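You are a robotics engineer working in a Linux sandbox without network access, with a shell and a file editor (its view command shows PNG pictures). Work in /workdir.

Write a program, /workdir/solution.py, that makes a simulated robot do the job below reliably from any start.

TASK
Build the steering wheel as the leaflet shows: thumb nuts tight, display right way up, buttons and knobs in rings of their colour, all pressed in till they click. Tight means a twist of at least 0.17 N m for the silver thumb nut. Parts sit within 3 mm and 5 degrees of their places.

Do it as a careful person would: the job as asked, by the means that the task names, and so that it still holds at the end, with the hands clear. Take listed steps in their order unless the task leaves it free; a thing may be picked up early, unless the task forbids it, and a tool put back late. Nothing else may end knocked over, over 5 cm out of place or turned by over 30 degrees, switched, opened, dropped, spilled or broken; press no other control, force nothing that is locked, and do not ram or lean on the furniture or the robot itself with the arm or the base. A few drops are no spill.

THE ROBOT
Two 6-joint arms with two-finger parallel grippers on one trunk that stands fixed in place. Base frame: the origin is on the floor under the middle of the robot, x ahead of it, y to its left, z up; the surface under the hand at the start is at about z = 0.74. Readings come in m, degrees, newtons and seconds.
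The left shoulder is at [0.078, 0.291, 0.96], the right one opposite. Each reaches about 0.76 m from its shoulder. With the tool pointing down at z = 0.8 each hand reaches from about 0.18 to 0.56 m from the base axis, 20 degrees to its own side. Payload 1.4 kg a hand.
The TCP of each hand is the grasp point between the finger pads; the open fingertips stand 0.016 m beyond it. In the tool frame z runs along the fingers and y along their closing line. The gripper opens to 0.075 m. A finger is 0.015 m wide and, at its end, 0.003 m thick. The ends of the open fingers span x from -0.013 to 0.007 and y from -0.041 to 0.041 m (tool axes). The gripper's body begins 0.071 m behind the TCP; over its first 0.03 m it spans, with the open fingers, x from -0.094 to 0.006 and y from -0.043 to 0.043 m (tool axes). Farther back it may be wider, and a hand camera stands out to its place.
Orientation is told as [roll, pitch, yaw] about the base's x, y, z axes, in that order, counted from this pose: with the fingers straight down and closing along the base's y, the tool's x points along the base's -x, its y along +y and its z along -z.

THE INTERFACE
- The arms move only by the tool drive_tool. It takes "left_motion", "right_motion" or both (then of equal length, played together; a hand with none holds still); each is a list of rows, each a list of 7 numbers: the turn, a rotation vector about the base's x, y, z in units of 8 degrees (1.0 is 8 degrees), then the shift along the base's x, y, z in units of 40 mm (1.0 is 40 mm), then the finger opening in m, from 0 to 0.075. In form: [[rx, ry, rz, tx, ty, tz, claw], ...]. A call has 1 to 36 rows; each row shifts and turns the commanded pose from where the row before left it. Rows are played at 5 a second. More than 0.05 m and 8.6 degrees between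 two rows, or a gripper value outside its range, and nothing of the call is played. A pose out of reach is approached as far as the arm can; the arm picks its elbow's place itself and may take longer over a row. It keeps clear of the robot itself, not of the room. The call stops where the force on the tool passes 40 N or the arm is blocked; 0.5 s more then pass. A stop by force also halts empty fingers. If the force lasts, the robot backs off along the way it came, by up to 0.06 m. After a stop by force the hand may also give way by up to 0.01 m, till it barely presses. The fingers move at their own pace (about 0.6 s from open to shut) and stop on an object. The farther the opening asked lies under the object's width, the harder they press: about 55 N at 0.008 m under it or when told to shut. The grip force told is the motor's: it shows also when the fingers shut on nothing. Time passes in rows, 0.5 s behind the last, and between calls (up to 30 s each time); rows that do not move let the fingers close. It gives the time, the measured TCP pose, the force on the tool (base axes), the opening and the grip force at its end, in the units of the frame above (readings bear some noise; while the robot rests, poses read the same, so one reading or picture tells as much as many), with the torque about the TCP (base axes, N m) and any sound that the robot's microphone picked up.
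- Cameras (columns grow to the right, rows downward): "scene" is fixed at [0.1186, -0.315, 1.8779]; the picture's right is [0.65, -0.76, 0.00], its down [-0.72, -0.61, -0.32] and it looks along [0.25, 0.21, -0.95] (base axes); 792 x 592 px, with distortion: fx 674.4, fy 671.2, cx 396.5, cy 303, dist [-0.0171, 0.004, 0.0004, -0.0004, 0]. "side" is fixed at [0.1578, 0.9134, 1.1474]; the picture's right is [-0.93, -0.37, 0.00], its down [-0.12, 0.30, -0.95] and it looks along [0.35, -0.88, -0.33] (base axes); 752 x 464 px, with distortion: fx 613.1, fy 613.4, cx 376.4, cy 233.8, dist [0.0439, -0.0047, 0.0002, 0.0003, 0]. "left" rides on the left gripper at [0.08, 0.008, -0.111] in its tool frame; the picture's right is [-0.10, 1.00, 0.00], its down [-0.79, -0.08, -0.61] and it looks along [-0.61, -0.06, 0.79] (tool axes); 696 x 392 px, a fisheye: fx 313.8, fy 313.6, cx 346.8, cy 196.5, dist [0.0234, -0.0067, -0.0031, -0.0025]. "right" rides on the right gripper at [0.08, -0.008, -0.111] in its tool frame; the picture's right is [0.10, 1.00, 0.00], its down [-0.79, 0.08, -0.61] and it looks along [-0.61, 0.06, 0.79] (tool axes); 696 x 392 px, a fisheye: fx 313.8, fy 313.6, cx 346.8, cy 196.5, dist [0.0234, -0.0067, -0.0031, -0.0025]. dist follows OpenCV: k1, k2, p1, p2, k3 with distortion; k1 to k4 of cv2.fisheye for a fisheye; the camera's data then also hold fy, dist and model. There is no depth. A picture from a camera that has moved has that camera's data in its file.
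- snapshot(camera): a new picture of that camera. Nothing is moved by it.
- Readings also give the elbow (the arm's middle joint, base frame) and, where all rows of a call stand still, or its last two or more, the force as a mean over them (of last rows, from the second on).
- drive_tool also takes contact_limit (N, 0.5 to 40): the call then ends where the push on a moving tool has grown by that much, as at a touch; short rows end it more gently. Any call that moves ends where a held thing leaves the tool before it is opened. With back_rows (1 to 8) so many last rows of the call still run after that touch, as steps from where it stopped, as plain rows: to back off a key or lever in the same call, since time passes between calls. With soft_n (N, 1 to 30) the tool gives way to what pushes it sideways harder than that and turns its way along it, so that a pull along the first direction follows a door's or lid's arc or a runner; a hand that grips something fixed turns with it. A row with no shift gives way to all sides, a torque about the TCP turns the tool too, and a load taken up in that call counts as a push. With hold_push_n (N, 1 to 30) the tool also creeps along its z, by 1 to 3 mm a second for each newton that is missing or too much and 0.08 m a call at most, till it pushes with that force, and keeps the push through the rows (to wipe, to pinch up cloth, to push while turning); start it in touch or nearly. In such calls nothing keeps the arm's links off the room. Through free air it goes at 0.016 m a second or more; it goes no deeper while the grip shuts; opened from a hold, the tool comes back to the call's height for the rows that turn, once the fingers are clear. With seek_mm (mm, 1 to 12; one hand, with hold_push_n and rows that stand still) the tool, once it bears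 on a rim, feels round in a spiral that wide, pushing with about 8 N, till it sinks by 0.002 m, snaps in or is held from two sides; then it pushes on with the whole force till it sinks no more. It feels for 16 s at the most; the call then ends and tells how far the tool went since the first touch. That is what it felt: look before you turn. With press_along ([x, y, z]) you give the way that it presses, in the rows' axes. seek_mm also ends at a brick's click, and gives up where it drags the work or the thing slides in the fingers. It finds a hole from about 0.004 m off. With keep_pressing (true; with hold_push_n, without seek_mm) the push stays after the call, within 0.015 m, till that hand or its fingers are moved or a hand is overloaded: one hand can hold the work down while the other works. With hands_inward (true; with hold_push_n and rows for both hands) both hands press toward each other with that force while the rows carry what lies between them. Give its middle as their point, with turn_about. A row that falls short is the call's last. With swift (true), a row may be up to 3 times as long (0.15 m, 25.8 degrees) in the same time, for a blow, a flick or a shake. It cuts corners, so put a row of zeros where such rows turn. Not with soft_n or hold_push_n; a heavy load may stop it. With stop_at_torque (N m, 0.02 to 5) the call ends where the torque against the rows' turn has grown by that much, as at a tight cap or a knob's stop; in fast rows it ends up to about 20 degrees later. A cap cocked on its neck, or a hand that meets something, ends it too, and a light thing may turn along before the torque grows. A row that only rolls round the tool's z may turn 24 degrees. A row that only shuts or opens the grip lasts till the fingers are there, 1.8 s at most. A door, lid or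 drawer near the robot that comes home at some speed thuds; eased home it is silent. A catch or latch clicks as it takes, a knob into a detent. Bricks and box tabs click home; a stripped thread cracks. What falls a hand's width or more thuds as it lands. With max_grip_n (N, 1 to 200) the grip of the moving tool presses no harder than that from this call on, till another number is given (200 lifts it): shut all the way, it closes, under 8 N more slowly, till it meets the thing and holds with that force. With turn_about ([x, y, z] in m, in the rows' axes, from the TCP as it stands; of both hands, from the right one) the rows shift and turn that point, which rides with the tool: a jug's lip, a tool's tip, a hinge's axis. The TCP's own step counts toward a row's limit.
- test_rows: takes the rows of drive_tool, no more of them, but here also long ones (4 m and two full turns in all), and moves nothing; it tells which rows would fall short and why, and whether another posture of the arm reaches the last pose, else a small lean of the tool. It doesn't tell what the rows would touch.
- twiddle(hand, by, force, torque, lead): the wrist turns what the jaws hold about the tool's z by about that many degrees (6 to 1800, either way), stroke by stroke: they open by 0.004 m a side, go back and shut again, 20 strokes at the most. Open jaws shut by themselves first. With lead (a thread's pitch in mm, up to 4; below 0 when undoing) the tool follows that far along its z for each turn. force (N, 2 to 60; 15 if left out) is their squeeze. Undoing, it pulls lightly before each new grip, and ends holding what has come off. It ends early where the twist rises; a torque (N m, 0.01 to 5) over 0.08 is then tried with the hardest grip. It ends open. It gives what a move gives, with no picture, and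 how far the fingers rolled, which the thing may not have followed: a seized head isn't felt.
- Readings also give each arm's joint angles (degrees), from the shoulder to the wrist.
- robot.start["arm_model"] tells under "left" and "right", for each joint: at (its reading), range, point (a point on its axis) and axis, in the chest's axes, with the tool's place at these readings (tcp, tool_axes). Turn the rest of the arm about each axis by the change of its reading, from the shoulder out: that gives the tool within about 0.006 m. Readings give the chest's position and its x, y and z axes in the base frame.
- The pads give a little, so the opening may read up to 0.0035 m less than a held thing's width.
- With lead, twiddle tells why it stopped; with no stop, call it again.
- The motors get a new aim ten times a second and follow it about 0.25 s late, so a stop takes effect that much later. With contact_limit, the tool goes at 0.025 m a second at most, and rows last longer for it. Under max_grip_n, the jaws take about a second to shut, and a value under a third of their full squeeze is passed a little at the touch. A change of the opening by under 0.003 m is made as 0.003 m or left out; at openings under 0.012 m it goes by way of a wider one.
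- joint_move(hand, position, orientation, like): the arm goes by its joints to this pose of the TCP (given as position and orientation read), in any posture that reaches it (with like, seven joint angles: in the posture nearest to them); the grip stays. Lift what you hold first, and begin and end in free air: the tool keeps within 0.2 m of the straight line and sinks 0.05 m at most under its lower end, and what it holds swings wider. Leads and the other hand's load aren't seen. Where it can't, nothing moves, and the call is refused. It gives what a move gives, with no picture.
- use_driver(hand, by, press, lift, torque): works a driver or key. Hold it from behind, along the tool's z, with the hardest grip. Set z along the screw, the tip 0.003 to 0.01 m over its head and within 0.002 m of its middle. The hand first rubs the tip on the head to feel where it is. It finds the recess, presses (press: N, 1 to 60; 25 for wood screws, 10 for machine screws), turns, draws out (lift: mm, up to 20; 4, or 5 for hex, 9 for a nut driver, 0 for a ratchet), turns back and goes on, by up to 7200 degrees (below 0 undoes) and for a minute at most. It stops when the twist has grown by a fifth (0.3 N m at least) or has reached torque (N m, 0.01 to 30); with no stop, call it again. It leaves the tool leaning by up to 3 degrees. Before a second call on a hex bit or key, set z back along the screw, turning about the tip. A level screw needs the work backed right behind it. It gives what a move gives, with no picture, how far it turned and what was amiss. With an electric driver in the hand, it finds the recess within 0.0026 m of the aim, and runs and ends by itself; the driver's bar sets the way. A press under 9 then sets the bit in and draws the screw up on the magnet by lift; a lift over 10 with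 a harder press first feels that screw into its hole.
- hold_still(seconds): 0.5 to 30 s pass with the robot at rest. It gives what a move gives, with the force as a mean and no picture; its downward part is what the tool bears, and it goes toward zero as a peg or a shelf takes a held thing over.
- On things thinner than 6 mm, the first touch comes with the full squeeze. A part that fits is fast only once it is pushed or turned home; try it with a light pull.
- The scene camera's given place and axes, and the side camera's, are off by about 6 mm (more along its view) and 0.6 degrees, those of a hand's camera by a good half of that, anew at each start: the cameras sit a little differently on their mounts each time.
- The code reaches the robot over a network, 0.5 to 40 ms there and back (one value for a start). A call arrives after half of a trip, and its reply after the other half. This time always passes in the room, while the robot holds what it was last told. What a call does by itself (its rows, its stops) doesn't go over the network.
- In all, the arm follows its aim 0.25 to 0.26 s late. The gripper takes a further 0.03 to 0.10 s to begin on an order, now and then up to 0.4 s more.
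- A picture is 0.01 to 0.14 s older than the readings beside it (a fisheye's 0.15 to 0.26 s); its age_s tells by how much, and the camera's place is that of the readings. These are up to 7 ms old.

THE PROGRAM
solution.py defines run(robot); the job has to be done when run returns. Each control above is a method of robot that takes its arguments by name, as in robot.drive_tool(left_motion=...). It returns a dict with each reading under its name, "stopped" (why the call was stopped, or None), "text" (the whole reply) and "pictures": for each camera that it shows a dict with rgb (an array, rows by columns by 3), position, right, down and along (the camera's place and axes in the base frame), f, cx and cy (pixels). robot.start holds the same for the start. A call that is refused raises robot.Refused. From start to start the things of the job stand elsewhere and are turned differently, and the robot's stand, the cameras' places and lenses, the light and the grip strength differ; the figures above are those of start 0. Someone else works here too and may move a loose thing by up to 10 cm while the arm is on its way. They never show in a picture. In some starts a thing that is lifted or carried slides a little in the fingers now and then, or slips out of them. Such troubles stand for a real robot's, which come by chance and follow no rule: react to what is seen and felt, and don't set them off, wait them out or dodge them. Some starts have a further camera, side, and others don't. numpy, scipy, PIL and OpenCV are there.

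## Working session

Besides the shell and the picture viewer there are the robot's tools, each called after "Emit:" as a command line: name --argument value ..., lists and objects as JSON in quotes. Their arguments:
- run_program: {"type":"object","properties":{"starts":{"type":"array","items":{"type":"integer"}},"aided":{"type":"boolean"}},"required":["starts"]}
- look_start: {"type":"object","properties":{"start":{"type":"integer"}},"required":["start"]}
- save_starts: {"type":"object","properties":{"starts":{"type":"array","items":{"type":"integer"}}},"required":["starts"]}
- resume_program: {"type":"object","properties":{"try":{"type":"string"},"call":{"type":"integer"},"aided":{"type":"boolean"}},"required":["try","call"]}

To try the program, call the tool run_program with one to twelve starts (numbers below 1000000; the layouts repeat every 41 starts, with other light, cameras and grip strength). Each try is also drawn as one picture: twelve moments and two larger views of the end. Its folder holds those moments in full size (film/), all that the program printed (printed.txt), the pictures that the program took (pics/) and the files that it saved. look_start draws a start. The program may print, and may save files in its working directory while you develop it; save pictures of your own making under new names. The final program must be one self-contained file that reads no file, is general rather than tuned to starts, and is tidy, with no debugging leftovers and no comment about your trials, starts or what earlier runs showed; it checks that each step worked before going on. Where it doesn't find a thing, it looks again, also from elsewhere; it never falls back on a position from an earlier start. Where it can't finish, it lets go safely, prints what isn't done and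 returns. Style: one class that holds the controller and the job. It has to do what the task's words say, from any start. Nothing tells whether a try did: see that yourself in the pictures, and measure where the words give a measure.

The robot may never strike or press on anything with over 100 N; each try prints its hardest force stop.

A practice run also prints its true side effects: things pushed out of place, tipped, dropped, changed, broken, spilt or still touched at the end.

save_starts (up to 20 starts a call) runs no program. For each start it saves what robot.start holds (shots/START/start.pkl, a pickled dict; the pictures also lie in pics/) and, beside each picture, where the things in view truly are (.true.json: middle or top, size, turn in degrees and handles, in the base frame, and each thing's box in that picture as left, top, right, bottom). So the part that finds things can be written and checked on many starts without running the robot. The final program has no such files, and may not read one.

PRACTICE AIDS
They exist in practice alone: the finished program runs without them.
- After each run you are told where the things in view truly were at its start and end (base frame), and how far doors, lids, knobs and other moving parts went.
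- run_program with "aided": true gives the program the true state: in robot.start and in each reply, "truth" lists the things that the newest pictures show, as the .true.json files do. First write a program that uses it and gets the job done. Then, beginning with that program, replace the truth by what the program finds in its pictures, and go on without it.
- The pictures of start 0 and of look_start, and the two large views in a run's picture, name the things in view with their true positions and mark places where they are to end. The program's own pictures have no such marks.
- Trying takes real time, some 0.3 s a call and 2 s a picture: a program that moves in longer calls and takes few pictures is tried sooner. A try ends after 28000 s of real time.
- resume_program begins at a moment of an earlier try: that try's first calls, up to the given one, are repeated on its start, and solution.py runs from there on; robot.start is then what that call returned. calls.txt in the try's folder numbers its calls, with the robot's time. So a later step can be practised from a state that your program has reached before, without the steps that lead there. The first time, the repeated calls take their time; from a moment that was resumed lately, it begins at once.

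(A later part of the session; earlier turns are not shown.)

```bash
cd /workdir && cat src/p6_find.py src/p7_core.py
```

```text
# ---------------------------------------------------------------- finding things by their colours
# A tint is the logarithm of brightness, of red over green and of green over blue, less those of the bench.

TINT_AXES = np.array([[1 / 3, 1, 0], [1 / 3, -1, 1], [1 / 3, 0, -1]], np.float32)
TINTS = {"bench": ((-0.1, 0, 0), (0.35, 0.04, 0.06)), "wood": ((-0.2, 0.17, 0.22), (0.3, 0.07, 0.1)),
         "white": ((0.12, -0.075, -0.17), (0.3, 0.05, 0.07)), "grey": ((-0.6, -0.14, -0.28), (0.3, 0.08, 0.12)),
         "black": ((-1.1, -0.07, -0.19), (0.3, 0.08, 0.12)), "screen": ((0, -0.2, -0.06), (0.35, 0.06, 0.09)),
         "red": ((-0.75, 0.95, -0.08), (0.35, 0.25, 0.15)), "yellow": ((-0.5, 0.14, 0.88), (0.35, 0.1, 0.25)),
         "green": ((-0.68, -0.69, 0.33), (0.35, 0.25, 0.2)),
         "orange": ((-0.53, 0.51, 0.44), (0.35, 0.14, 0.18)), "blue": ((-0.57, -0.45, -0.73), (0.35, 0.16, 0.2)),
         "purple": ((-0.59, 0.38, -0.95), (0.35, 0.18, 0.28))}
IN_SOCKET, SOCKET_ODDS = -1, 1.25
GRID_STEP = 3 * MM
GRID = np.stack(np.meshgrid(np.arange(-0.05, 0.95, GRID_STEP), np.arange(-0.9, 0.7, GRID_STEP), [TABLE]), -1)[:, :, 0]


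def seen_at(view, image, points):
    """What an image of the view holds at these points of the room."""
    return sample(image, to_pixels(view["picture"], carry(inverse(view["camera"]), points)))


def tints_of(view):
    tints = np.log(view["image"] + 0.03) @ TINT_AXES
    points = GRID[40:-60:4, 70:-60:4]
    samples = seen_at(view, tints, points).reshape(-1, 3)
    areas = seen_at(view, view["open"], points).ravel() / np.linalg.norm(points.reshape(-1, 3) - view["camera"][:3, 3], axis=1) ** 3
    bench = np.array([-0.55, 0.13, 0.3])
    for width in (2.0, 1.5, 1.0, 0.7, 0.5, 0.5):
        weights = areas * np.exp(-0.5 * (((samples - bench) / (width * np.array([0.3, 0.04, 0.06]))) ** 2).sum(1)) + 1e-30
        bench = weights @ samples / weights.sum()
    return tints - bench.astype(np.float32)


def colours_of(view):
    """For each colour, an image of how surely each pixel shows it."""
    if "colours" not in view:
        tints = tints_of(view)
        likeness = {name: np.exp(-0.5 * (((tints - mean) / width) ** 2).sum(2)) for name, (mean, width) in TINTS.items()}
        total = sum(likeness.values()) + 0.01
        maps = {name: (view["open"] * image / total).astype(np.float32) for name, image in likeness.items()}
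        maps["dark"] = np.clip(-2.5 * tints[..., 0] - 0.6, 0, 1) * (maps["grey"] + maps["black"] + maps["bench"] + maps["white"])
        maps["paper"] = maps["white"] + maps["grey"] / 2
        maps["rubber"] = maps["grey"] + maps["black"]
        golden = np.clip((cv2.GaussianBlur(tints[..., 1], (0, 0), 1.0) - 0.09) / 0.06, 0, 1) / 2
        maps["gold"], maps["yellow"] = maps["yellow"] * (0.5 + golden), maps["yellow"] * (1 - golden)
        view["colours"] = maps
    return view["colours"]


def paint_score(view, item, poses, floors, grounds):
    """How well a view shows a thing's colours at these poses, on floors of these heights and colours."""
    def project(points, frames=poses):
        points = carry(frames, points)
        return to_pixels(view["picture"], carry(inverse(view["camera"]), points)), points[..., 2] > floors[:, None]

    colours, matching, seen, whole = colours_of(view), 0.0, 1e-6, 1e-6
    for points, colour, weight in item["paint"]:
        pixels, showing = project(points)
        weights = showing * weight / len(points)
        matching += (sample(colours[colour], pixels) * weights).sum(1)
        seen, whole = seen + (sample(view["open"], pixels) * weights).sum(1), whole + weights.sum(1)
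    pixels, _ = project(item["halo"], facing(item, poses, view["camera"][:3, 3]))
    around, ground = sample(view["open"], pixels).sum(1) + 1e-6, sample(colours["bench"], pixels).sum(1)
    for colour in set(grounds) - {"bench"}:
        ground += sample(colours[colour], pixels).sum(1) * (grounds == colour)
    spill = sample(colours[item["paint"][0][1]], pixels).sum(1) / around
    in_sight = np.minimum(np.minimum(seen / whole, around / pixels.shape[1]) / 0.55, 1.0)
    return (matching / seen - spill) * np.minimum(0.5 + ground / around, 1.0) * in_sight ** 0.7


def blobs(view, item, size, near, screens):
    """The places a little over the bench behind which a patch of the thing's colour and size shows."""
    points, cells = GRID + 0.012 * UP, size / GRID_STEP
    flat = seen_at(view, colours_of(view)[item["paint"][0][1]], points)
    flat = cv2.morphologyEx(flat, cv2.MORPH_TOPHAT, np.ones((int(1.8 * cells) | 1,) * 2))
    strength = cv2.GaussianBlur(flat, (0, 0), 0.35 * cells) - cv2.GaussianBlur(flat, (0, 0), 0.9 * cells)
    peaks = (strength >= cv2.dilate(strength, np.ones((int(cells) | 1,) * 2))) & (strength > 0.04)
    if near is not None:
        peaks &= np.linalg.norm(points[..., :2] - near[0][:2], axis=2) < near[1] + size
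    places = points[peaks][np.argsort(-strength[peaks])]
    for planes in screens:
        places = places[~hidden(view["camera"][:3, 3], places, planes, 0.0)]
    return places[:12]


def top_under(point, tops):
    """The height and the colour of what lies under a point."""
    found = [(T[2, 3] + height * MM, colour) for T, (outline, height, colour) in tops
             if cv2.pointPolygonTest(outline.astype(np.float32), tuple(carry(inverse(T), point)[:2] / MM), False) >= 0]
    return max(found, default=(TABLE, "bench"))


def first_guesses(view, item, places, tops):
    """A thing in all its rests and turns on the lines of sight to these places: pose, floor, its colour, and rest."""
    eye, guesses = view["camera"][:3, 3], []
    for place, (rest, resting) in itertools.product(places, enumerate(item["rests"])):
        centre = carry(resting, middle_of(item))
        yaws = (0,) if is_round(item) and abs(resting[2, 2]) > 0.99 else ANY_TURN
        for floor in {TABLE, *(T[2, 3] + top[1] * MM for T, top in tops)}:
            point = eye + (place - eye) * (floor + centre[2] - eye[2]) / (place[2] - eye[2])
            height, ground = top_under(point, tops)
            if height == floor and ground not in item.get("unseen_on", ()):
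                guesses += [(shift(*point[:2], floor) @ spin("z", yaw) @ shift(*-centre[:2]) @ resting,
                             floor, item.get("ground", ground), rest) for yaw in yaws]
    return guesses


def sightings(view, item, tops=(), sockets=(), near=None, screens=()):
    """The likeliest poses of a thing in a view, best first: it rests on the bench or on a top, or stands in a socket."""
    middle, size = middle_of(item), np.linalg.norm(item["halo"] - item["halo"].mean(0), axis=1).mean()
    guesses = first_guesses(view, item, blobs(view, item, size, near, screens), tops)
    guesses += [(T, T[2, 3], top_under(T[:3, 3], tops)[1], IN_SOCKET) for T in sockets]
    if not guesses:
        return []
    poses, floors, grounds, rests = (np.array(column) for column in zip(*guesses))
    axes = np.concatenate([np.zeros((1, 3)), np.eye(3), -np.eye(3)])
    rounds = [(np.array(list(itertools.product(np.linspace(-0.7, 0.7, 5 if size > 0.06 else 0), np.linspace(-0.7, 0.7, 5), [0]))
                        + [(0, 0, 0)]), 0.1)]
    rounds += [(axes * stride, min(0.04 / stride, 0.7)) for stride in np.geomspace(0.25, 0.02, 16)]
    for (moves, alike), keep in zip(rounds, np.geomspace(240, 30, len(rounds)).astype(int)):
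        tried = np.repeat(poses[:, None], len(moves), axis=1)
        pivots, free = poses[:, :3, :3] @ middle, (rests != IN_SOCKET) | (moves.max() < 0.06)
        across = unit((poses[:, :3, 1] - poses[:, :3, 2] / 100) * (1, 1, 0))
        for index, (x, y, yaw) in enumerate(moves):
            twist = turn(UP * yaw)
            tried[free, index, :3, :3] = twist @ poses[free, :3, :3]
            tried[free, index, :3, 3] += (pivots - pivots @ twist.T + size * (x * np.cross(across, UP) + y * across))[free]
        scores = paint_score(view, item, tried.reshape(-1, 4, 4), floors.repeat(len(moves)), grounds.repeat(len(moves)))
        scores = scores.reshape(len(poses), -1) * np.array(item["odds"] + [SOCKET_ODDS])[rests, None]
        order = np.argsort(-scores.max(1))[:2 * keep]
        poses, scores = tried[order, scores.argmax(1)[order]], scores.max(1)[order]
        floors, grounds, rests = floors[order], grounds[order], rests[order]
        centres = poses[:, :3, :3] @ middle + poses[:, :3, 3]
        same = (np.linalg.norm(centres[:, None] - centres, axis=2) < size / 3) & (rests[:, None] == rests)
        same &= np.einsum("aij,bij->ab", poses[:, :3, :3], poses[:, :3, :3]) > 1 + 2 * math.cos(alike)
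        order = np.flatnonzero(~np.tril(same, -1).any(1))[:keep]
        poses, scores, floors, grounds, rests = poses[order], scores[order], floors[order], grounds[order], rests[order]
    return [{"pose": T, "paint": score, "rest": rest} for T, score, rest in zip(poses, scores, rests) if score > 0.25]


# ---------------------------------------------------------------- the controller and the job

PLAY, PLAY_MEMORY, BACKLASH = math.radians(0.35), math.radians(60), math.radians(0.12)
DETOUR = 0.7


def spread_of(*deviations):
    """A pose's covariance from three deviations in mm and three in degrees."""
    return np.diag(np.r_[np.array(deviations[:3]) * MM, np.radians(deviations[3:])] ** 2)


FIT_NOISE = spread_of(0.25, 0.25, 0.25, 0.12, 0.12, 0.12)
SLIDE = spread_of(4, 0.7, 4, 2, 9, 3)


def lever(point, origin):
    """Turns a step about origin into the same step about point."""
    matrix = np.eye(6)
    matrix[:3, 3:] = np.cross(np.eye(3), point - origin).T
    return matrix


def upright(T):
    U, _, V = np.linalg.svd(T[:3, :3])
    return pose(T[:3, 3], U @ V)


def eased(length):
    """The shares of a way of this length after each row; no row goes farther than 1, and the first and last go less."""
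    count = 1
    while True:
        speeds = np.minimum(np.minimum(np.arange(1, count + 1) / 2.0, np.arange(count, 0, -1) / 4.0), 1.0)
        if speeds.sum() >= length:
            return np.cumsum(speeds) / speeds.sum()
        count += 1


def row_length(step):
    return max(np.linalg.norm(step[:3]) / 0.04, math.degrees(np.linalg.norm(step[3:])) / 8, 1e-6)


class Trouble(Exception):
    """A step did not come off."""


class WheelBuilder:
    """Keeps one Kalman filter over the arms' errors, the cameras' mounts and the things' poses, and does the job."""

    def __init__(self, robot):
        self.robot, self.reading = robot, robot.start
        self.fixtures, self.parts = make_fixtures(), make_parts()
        self.things = {item["name"]: item for item in self.fixtures + self.parts}
        self.known, self.seated, self.done, self.presses, self.blocks = set(), [], [], [], []
        self.parked, self.calibrated, self.brought, self.clicked = set(), set(), set(), set()
        self.bare = np.zeros(GRID.shape[:2], bool)
        self.failed_holds, self.false_places = ({name: [] for name in self.things} for _ in range(2))
        self.held, self.clicks, self.random = None, 0, np.random.default_rng(0)
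        self.opening = {hand: min(max(self.reading[hand + "_grip_width"], 0.0), WIDE_OPEN) for hand in HANDS}
        self.value, self.carrier, self.slot, self.spread = {}, {}, {}, np.zeros((0, 0))
        self.told_mount, self.angles, self.aim = {}, {}, {}
        for hand in HANDS:
            told = told_tool(self.reading, hand)
            self.angles[hand], self.aim[hand] = arm_angles(hand, told), told
            self.told_mount[hand] = inverse(told) @ upright(told_camera(self.reading["pictures"][hand]))
            self.believe(hand + " offset", np.zeros(6), np.eye(6) * math.radians(2.0) ** 2)
            self.believe(hand + " play", np.zeros(6), np.eye(6) * PLAY ** 2)
            self.believe(hand + " camera", self.told_mount[hand], spread_of(3.5, 2.5, 4, 0.3, 0.3, 0.3), hand)
            self.believe(hand + " fingers", np.eye(4), spread_of(0.1, 0.1, 0.1, 0.05, 0.05, 0.05), hand)

    # ------------------------------------------------------------ what is believed

    def believe(self, name, value, spread, carrier=None, anchor=None):
        """Starts afresh on six unknowns: joint errors, or a pose in the room or in the carrier's tool frame.
        A pose with an anchor is known against that one."""
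        if name not in self.slot:
            self.slot[name] = slice(len(self.spread), len(self.spread) + 6)
            self.spread = np.pad(self.spread, (0, 6))
        rows = self.sensitivity(anchor, value[:3, 3]) if anchor else np.zeros((6, len(self.spread)))
        slot, shared = self.slot[name], rows @ self.spread
        self.spread[slot, :], self.spread[:, slot] = shared, shared.T
        self.spread[slot, slot] = shared @ rows.T + spread
        self.value[name], self.carrier[name] = value, carrier

    def loosen(self, name, spread):
        self.spread[self.slot[name], self.slot[name]] += spread

    def joint_error(self, hand):
        return self.value[hand + " offset"] + self.value[hand + " play"]

    def tool(self, hand):
        return arm_pose(hand, self.angles[hand] + self.joint_error(hand))[0]

    def base(self):
        """The thing that the seats are measured from."""
        return "wheel plate" if "wheel plate" in self.seated else "jig"

    def seat_of(self, part):
        return self.value[self.base()] @ inverse(self.things[self.base()].get("seat", np.eye(4))) @ part["seat"]

    def where(self, name):
        if name in self.seated:
            return self.seat_of(self.things[name])
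        carrier = self.carrier[name]
        return self.value[name] if carrier is None else self.tool(carrier) @ self.value[name]

    def resting(self, part):
        """Where a part is; a round one that lies is taken to have its x downward."""
        T = self.where(part["name"])
        return T @ spin("z", heading(-T[2, :2]) * lies(part, T))

    def centre(self, item):
        return carry(self.where(item["name"]), middle_of(item))

    def sensitivity(self, name, point):
        """How all the unknowns move a point that rides on this pose."""
        rows, carrier = np.zeros((6, len(self.spread))), self.carrier[name]
        frame = np.eye(3)
        if carrier is not None:
            tool, axes = arm_pose(carrier, self.angles[carrier] + self.joint_error(carrier))
            joints = np.array([np.r_[np.cross(axis, point - origin), axis] for origin, axis in axes]).T
            rows[:, self.slot[carrier + " offset"]] = rows[:, self.slot[carrier + " play"]] = joints
            frame = tool[:3, :3]
        rows[:, self.slot[name]] = lever(point, self.where(name)[:3, 3]) @ np.kron(np.eye(2), frame)
        return rows

    def take_reading(self, reply):
        self.reading = reply
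        self.clicks += sum(str(reply.get("heard")).count(sound) for sound in ("snap", "click"))
        for hand in HANDS:
            self.follow(hand, told_tool(reply, hand))

    def follow(self, hand, told):
        """The arm is now read at this pose; the farther it went, the less is known of the play in its joints."""
        angles = arm_angles(hand, told)
        moved = np.maximum(abs(angles - self.angles[hand]) - math.radians(0.1), 0.0)
        kept, slot = math.exp(-np.linalg.norm(moved) / PLAY_MEMORY), self.slot[hand + " play"]
        self.value[hand + " play"] = self.value[hand + " play"] * kept
        self.spread[slot, :] *= kept
        self.spread[:, slot] *= kept
        self.loosen(hand + " play", np.diag((1 - kept ** 2) * PLAY ** 2 + np.minimum(moved, BACKLASH) ** 2))
        self.angles[hand] = angles

    # ------------------------------------------------------------ measuring in pictures

    def settle(self, seconds):
        self.take_reading(self.robot.hold_still(seconds=seconds))

    def snap(self, camera):
        if camera in HANDS and self.angles[camera][2] < math.radians(-35):
            self.settle(0.7)
        picture = self.robot.snapshot(camera=camera)["pictures"][camera]
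        if camera in HANDS:
            self.follow(camera, upright(told_camera(picture)) @ inverse(self.told_mount[camera]))
        elif camera + " camera" not in self.value:
            self.believe(camera + " camera", upright(told_camera(picture)), spread_of(7, 7, 10, 0.6, 0.6, 0.6))
        return {**make_view(picture, self.where(camera + " camera"), self.own_solids(camera)), "name": camera}

    def own_solids(self, camera):
        """The parts of the robot that may stand in a camera's way."""
        solids = []
        for hand in HANDS:
            tool, axes = arm_pose(hand, self.angles[hand] + self.joint_error(hand))
            solids += moved_shape(tool, gripper_solids(self.reading[hand + "_grip_width"]))
            if hand != camera:
                solids += link_solids(axes) + moved_shape(tool, [prism(rectangle(-94, 103, -45, 45), -190, -90)])
        return solids

    def things_screens(self, but=None):
        return [planes for name in sorted(self.known - {but}) for planes in screens_of(self.things[name]["shape"], self.where(name))]

    def screens(self, view, but=None):
        """The planes of the solids that may hide a thing from a view's camera."""
        own = [] if but == view["name"] + " fingers" else self.own_solids(view["name"])
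        return [body["planes"] for body in own] + self.things_screens(but)

    def relation(self, view, name):
        """How the unknowns move a thing against a view's camera, and the covariance of that."""
        point = self.where(name)[:3, 3]
        rows = self.sensitivity(name, point) - self.sensitivity(view["name"] + " camera", point)
        return rows, rows @ self.spread @ rows.T + spread_of(0.05, 0.05, 0.05, 0.02, 0.02, 0.02)

    def measure(self, view, name, shape=None, tries=0):
        """Fits a thing's edges to a view within what is known of it, beginning there and at so many random poses around."""
        T, view["camera"] = self.where(name), self.where(view["name"] + " camera")
        (rows, doubt), screens = self.relation(view, name), self.screens(view, name)
        distance = np.linalg.norm(T[:3, 3] - view["camera"][:3, 3])
        reach = int(np.clip(2.5 * math.sqrt(np.trace(doubt[:3, :3])) * view["picture"]["f"] / distance, 5, 26))
        starts = [nudge(T, step) for step in [np.zeros(6), *self.random.multivariate_normal(np.zeros(6), doubt, tries)]]
        fits = [fit_shape(view, shape or self.things[name]["shape"], T, doubt, screens, reach, start) for start in starts]
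        most = max(fit["count"] for fit in fits)
        for fit in fits:
            step, whole = step_between(T, fit["pose"]), min(fit["count"] / (0.85 * most), 1.0) if fit["count"] >= 20 else 0.0
            fit.update(rows=rows, doubt=doubt, step=step, merit=fit["share"] * whole - 0.004 * step @ np.linalg.solve(doubt, step))
        return max(fits, key=lambda fit: fit["merit"])

    def accept(self, fit):
        """Lets a fit correct all that is believed."""
        rows, doubt, information = fit["rows"], fit["doubt"], fit["information"]
        tempered = np.linalg.solve(np.eye(6) + information @ FIT_NOISE, information)
        surprise = np.linalg.solve(np.eye(6) + information @ FIT_NOISE, (inverse(doubt) + information) @ fit["step"])
        damping, gain = inverse(np.eye(6) + tempered @ doubt), self.spread @ rows.T
        change = gain @ damping @ surprise
        self.spread = self.spread - gain @ damping @ tempered @ gain.T
        self.spread = (self.spread + self.spread.T) / 2
        for name, slot in self.slot.items():
            value = self.value[name]
            self.value[name] = value + change[slot] if value.ndim == 1 else nudge(value, change[slot])

    def observe(self, view, name, slack=np.zeros((6, 6)), least=0.45, shape=None):
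        """Measures a thing and, if enough of its edges are found, believes the result. It may have moved by the slack."""
        fit = self.measure(view, name, shape)
        if fit["merit"] < 0.85 and fit["count"]:
            self.loosen(name, slack)
            wider = self.measure(view, name, shape, 12)
            small = name in self.things and is_round(self.things[name]) and self.carrier[name]
            if wider["merit"] > max(fit["merit"] + (0.2 if small else 0.08), least):
                fit = wider
            else:
                self.loosen(name, -slack)
        if fit["merit"] > least:
            self.accept(fit)
        return fit["merit"] > least

    def see(self, hand, name):
        """Measures a thing with a hand's camera; if it does not show, once more when the arm has come to rest."""
        if self.observe(self.snap(hand), name):
            return True
        self.settle(1.0)
        self.loosen(hand + " play", np.eye(6) * PLAY ** 2)
        return self.observe(self.snap(hand), name, least=0.6)

    # ------------------------------------------------------------ finding things

    def tops(self):
        names = [name for name in self.things if name in self.known and (name in self.seated or "seat" not in self.things[name])]
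        return [(self.where(name), self.things[name]["top"]) for name in names if "top" in self.things[name]]

    def sockets(self, item):
        """Where a part may stand in holes: on a board, or at its seat once it has been brought there."""
        return [self.where(board["name"]) @ T for board in self.fixtures if board["name"] in self.known
                for kind, T in board.get("sockets", ()) if kind == item.get("kind")] + (
            [self.seat_of(item) @ shift(z=item["proud"] / 2)] if item["name"] in self.brought else [])

    def is_hidden(self, view, item, T, screens):
        point = carry(T, middle_of(item))[None]
        return any(hidden(view["camera"][:3, 3], point, planes, 0.0)[0] or (planes @ np.r_[point[0], 1]).max() < 1.5 * MM for planes in screens)

    def candidates(self, view, item, near=None):
        """The poses that a thing may have in a view, each with a score for its colours and its edges."""
        view["camera"] = self.where(view["name"] + " camera")
        screens, found = self.screens(view, item["name"]), []
        blind = screens_of(self.things["leaflet"]["shape"], self.where("leaflet")) if "leaflet" in self.known else ()
        for option in sightings(view, item, self.tops() if "seat" in item else (), self.sockets(item), near, blind):
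            rivals = sum(other["rest"] == option["rest"] for other in found)
            if (len(found) < 10 or rivals < 3) and not self.is_hidden(view, item, option["pose"], screens):
                reach = 10 if near else 6
                fit = fit_shape(view, item["shape"], option["pose"], spread_of(3, 3, 0.1, 0.1, 0.1, 4), screens, reach)
                edges = (0.5 + 0.5 * min(fit["share"], 1.0)) ** (1 + is_long(item))
                found.append({**option, **fit, "item": item, "score": option["paint"] * edges})
        return found

    def spot(self, view, items):
        """Looks for these things in a view and believes those that show clearly, the large ones first."""
        before = {item["name"]: self.where(item["name"])[:3, 3] for item in items if item["name"] in self.value}

        def rank(option):
            stayed = np.linalg.norm(option["pose"][:3, 3] - before.get(option["item"]["name"], 0.0)) < 0.025
            return -option["score"] * (1.3 if stayed else 1.0)

        for _, group in itertools.groupby(items, lambda item: (item.get("kind") is None, item.get("kind") == "plate")):
            for best in sorted((option for item in group for option in self.candidates(view, item)), key=rank):
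                item, T = best["item"], best["pose"]
                if (best["score"] > 0.4 and item["name"] not in self.known and not self.is_hidden(view, item, T, self.screens(view))
                        and all(np.linalg.norm(T[:3, 3] - false) > 0.025 for false in self.false_places[item["name"]])):
                    self.note(view, best)

    def note(self, view, sighting):
        name, tilt = sighting["item"]["name"], 9 if lies(sighting["item"], sighting["pose"]) else 0.2
        self.believe(name, sighting["pose"], spread_of(25, 25, 0.4, tilt, tilt, 9))
        self.known.add(name)
        rows, doubt = self.relation(view, name)
        firm = sighting["information"] + inverse(spread_of(3, 3, 3, 30, 30, 30))
        self.accept({"rows": rows, "doubt": doubt, "information": firm, "step": np.zeros(6)})

    def look_at(self, hand, target, yaw=0.0, pitch=10.0, distance=0.2):
        """A view of a point from the hand's camera, taken as nearly from this way and distance as the arm can."""
        yaws, pitches, distances = combinations(range(-120, 121, 15), range(-20, 61, 10), distance * np.array([1, 1.2, 1.5, 2]))
        leans = tool_pose((0, 0, 0), heading(target - shoulder_of(hand)) + yaws, pitches)
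        cameras = leans @ self.value[hand + " camera"]
        poses = pose(target - unit(cameras[:, :3, 2] - 0.25 * cameras[:, :3, 1]) * distances[:, None] - cameras[:, :3, 3]) @ leans
        ease = self.ease(hand, shift(z=-0.02) @ poses, WIDE_OPEN, self.obstacles())
        eyes, solids = (poses @ self.value[hand + " camera"])[:, :3, 3], self.things_screens()
        covered = sum(hidden(target, eyes, planes, margin) for planes in solids for margin in (0.0, 0.02))
        cost = 3.0 * covered + ((yaws - yaw) / 40) ** 2 + ((pitches - pitch) / 35) ** 2 + ((distances - distance) / 0.08) ** 2
        cost += 100 * np.maximum(0.5 - ease, 0)
        self.opening[hand] = WIDE_OPEN
        if ease[cost.argmin()] > 0:
            self.travel(hand, poses[cost.argmin()])
        return self.snap(hand)

    def take_turn(self, hand):
        """Makes room for this hand and, the first time, learns its errors from several views of the work."""
        self.park(other(hand))
        if hand not in self.calibrated and "jig" in self.known:
            for yaw, pitch, distance in ((0, 0, 0.3), (45, 20, 0.24), (80, -10, 0.28), (0, 35, 0.22), (-45, 20, 0.24), (-80, -10, 0.26)):
                view = self.look_at(hand, carry(self.where("jig"), (0, -0.025, 0.03)), yaw, pitch, distance)
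                self.observe(view, hand + " fingers", least=0.3, shape=finger_edges(self.reading[hand + "_grip_width"]))
                if self.observe(view, self.base()):
                    self.calibrated.add(hand)

    def distrust(self, hand):
        """Has this hand learn its errors anew."""
        self.calibrated.discard(hand)
        self.loosen(hand + " offset", np.eye(6) * math.radians(0.7) ** 2)

    def views_of_the_bench(self):
        """Views that show the whole bench between them: from above with the arms aside, then from the hands."""
        for hand in HANDS:
            self.park(hand)
        yield self.snap("scene")
        for hand in HANDS:
            self.take_turn(hand)
            for angle, reach in ((30, 0.4), (0, 0.55), (-30, 0.5), (-45, 0.33), (-5, 0.3)):
                target = shoulder_of(hand) * (1, 1, 0) + carry(spin("z", angle * side_of(hand)), (reach, 0, TABLE))
                yield self.look_at(hand, target, 0, 0, 0.33)
                if angle == 0:
                    yield self.snap("scene")

    def search(self, items):
        """Looks all over the bench until these things are found."""
        self.known -= {item["name"] for item in items}
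        for view in self.views_of_the_bench():
            self.spot(view, [item for item in items if item["name"] not in self.known])
            if view["name"] == "scene":
                bench = (seen_at(view, colours_of(view)["bench"], GRID) > 0.5).astype(np.uint8)
                self.bare |= cv2.morphologyEx(bench, cv2.MORPH_CLOSE, np.ones((25, 25))) > 0
            if all(item["name"] in self.known for item in items):
                return
        for item in items:
            self.false_places[item["name"]].clear()

    def inspect(self, hand, part):
        """Looks closely at a part until two views agree on it, and at what is around it."""
        name, target = part["name"], self.centre(part)
        distance = 0.19 + np.linalg.norm(corners_of(part["shape"]), axis=1).max()
        polls = [[{"pose": self.where(name), "score": 0.15}]]
        self.known.discard(name)

        def votes(option):
            return [max((other["score"] for other in poll if alike(part, other["pose"], option["pose"])), default=0.0) for poll in polls]

        for yaw in (40, -40, 0, 80):
            view = self.look_at(hand, target, yaw, 10, distance)
            for item in self.fixtures[1:3] + [self.things[self.base()]]:
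                if item["name"] in self.known and np.linalg.norm(self.centre(item) - target) < 0.2:
                    self.observe(view, item["name"], least=0.6)
            polls.append(self.candidates(view, part, (target, 0.13)))
            best = max(polls[-1], key=lambda option: sum(votes(option)) + option["score"] / 10, default={"score": 0.0})
            if best["score"] > 0.4:
                if not (name in self.known and alike(part, best["pose"], self.where(name)) and self.observe(view, name)):
                    self.note(view, best)
                target = self.centre(part)
                if sum(vote > 0.4 for vote in votes(best)) > 1:
                    break
        if name not in self.known:
            self.false_places[name].append(target)
            raise Trouble(f"the {name} is not where it was")
        for item in self.parts:
            if item["name"] in self.known - {name, *self.seated} and np.linalg.norm(self.centre(item) - target) < 0.07:
                self.observe(view, item["name"], least=0.6)
```

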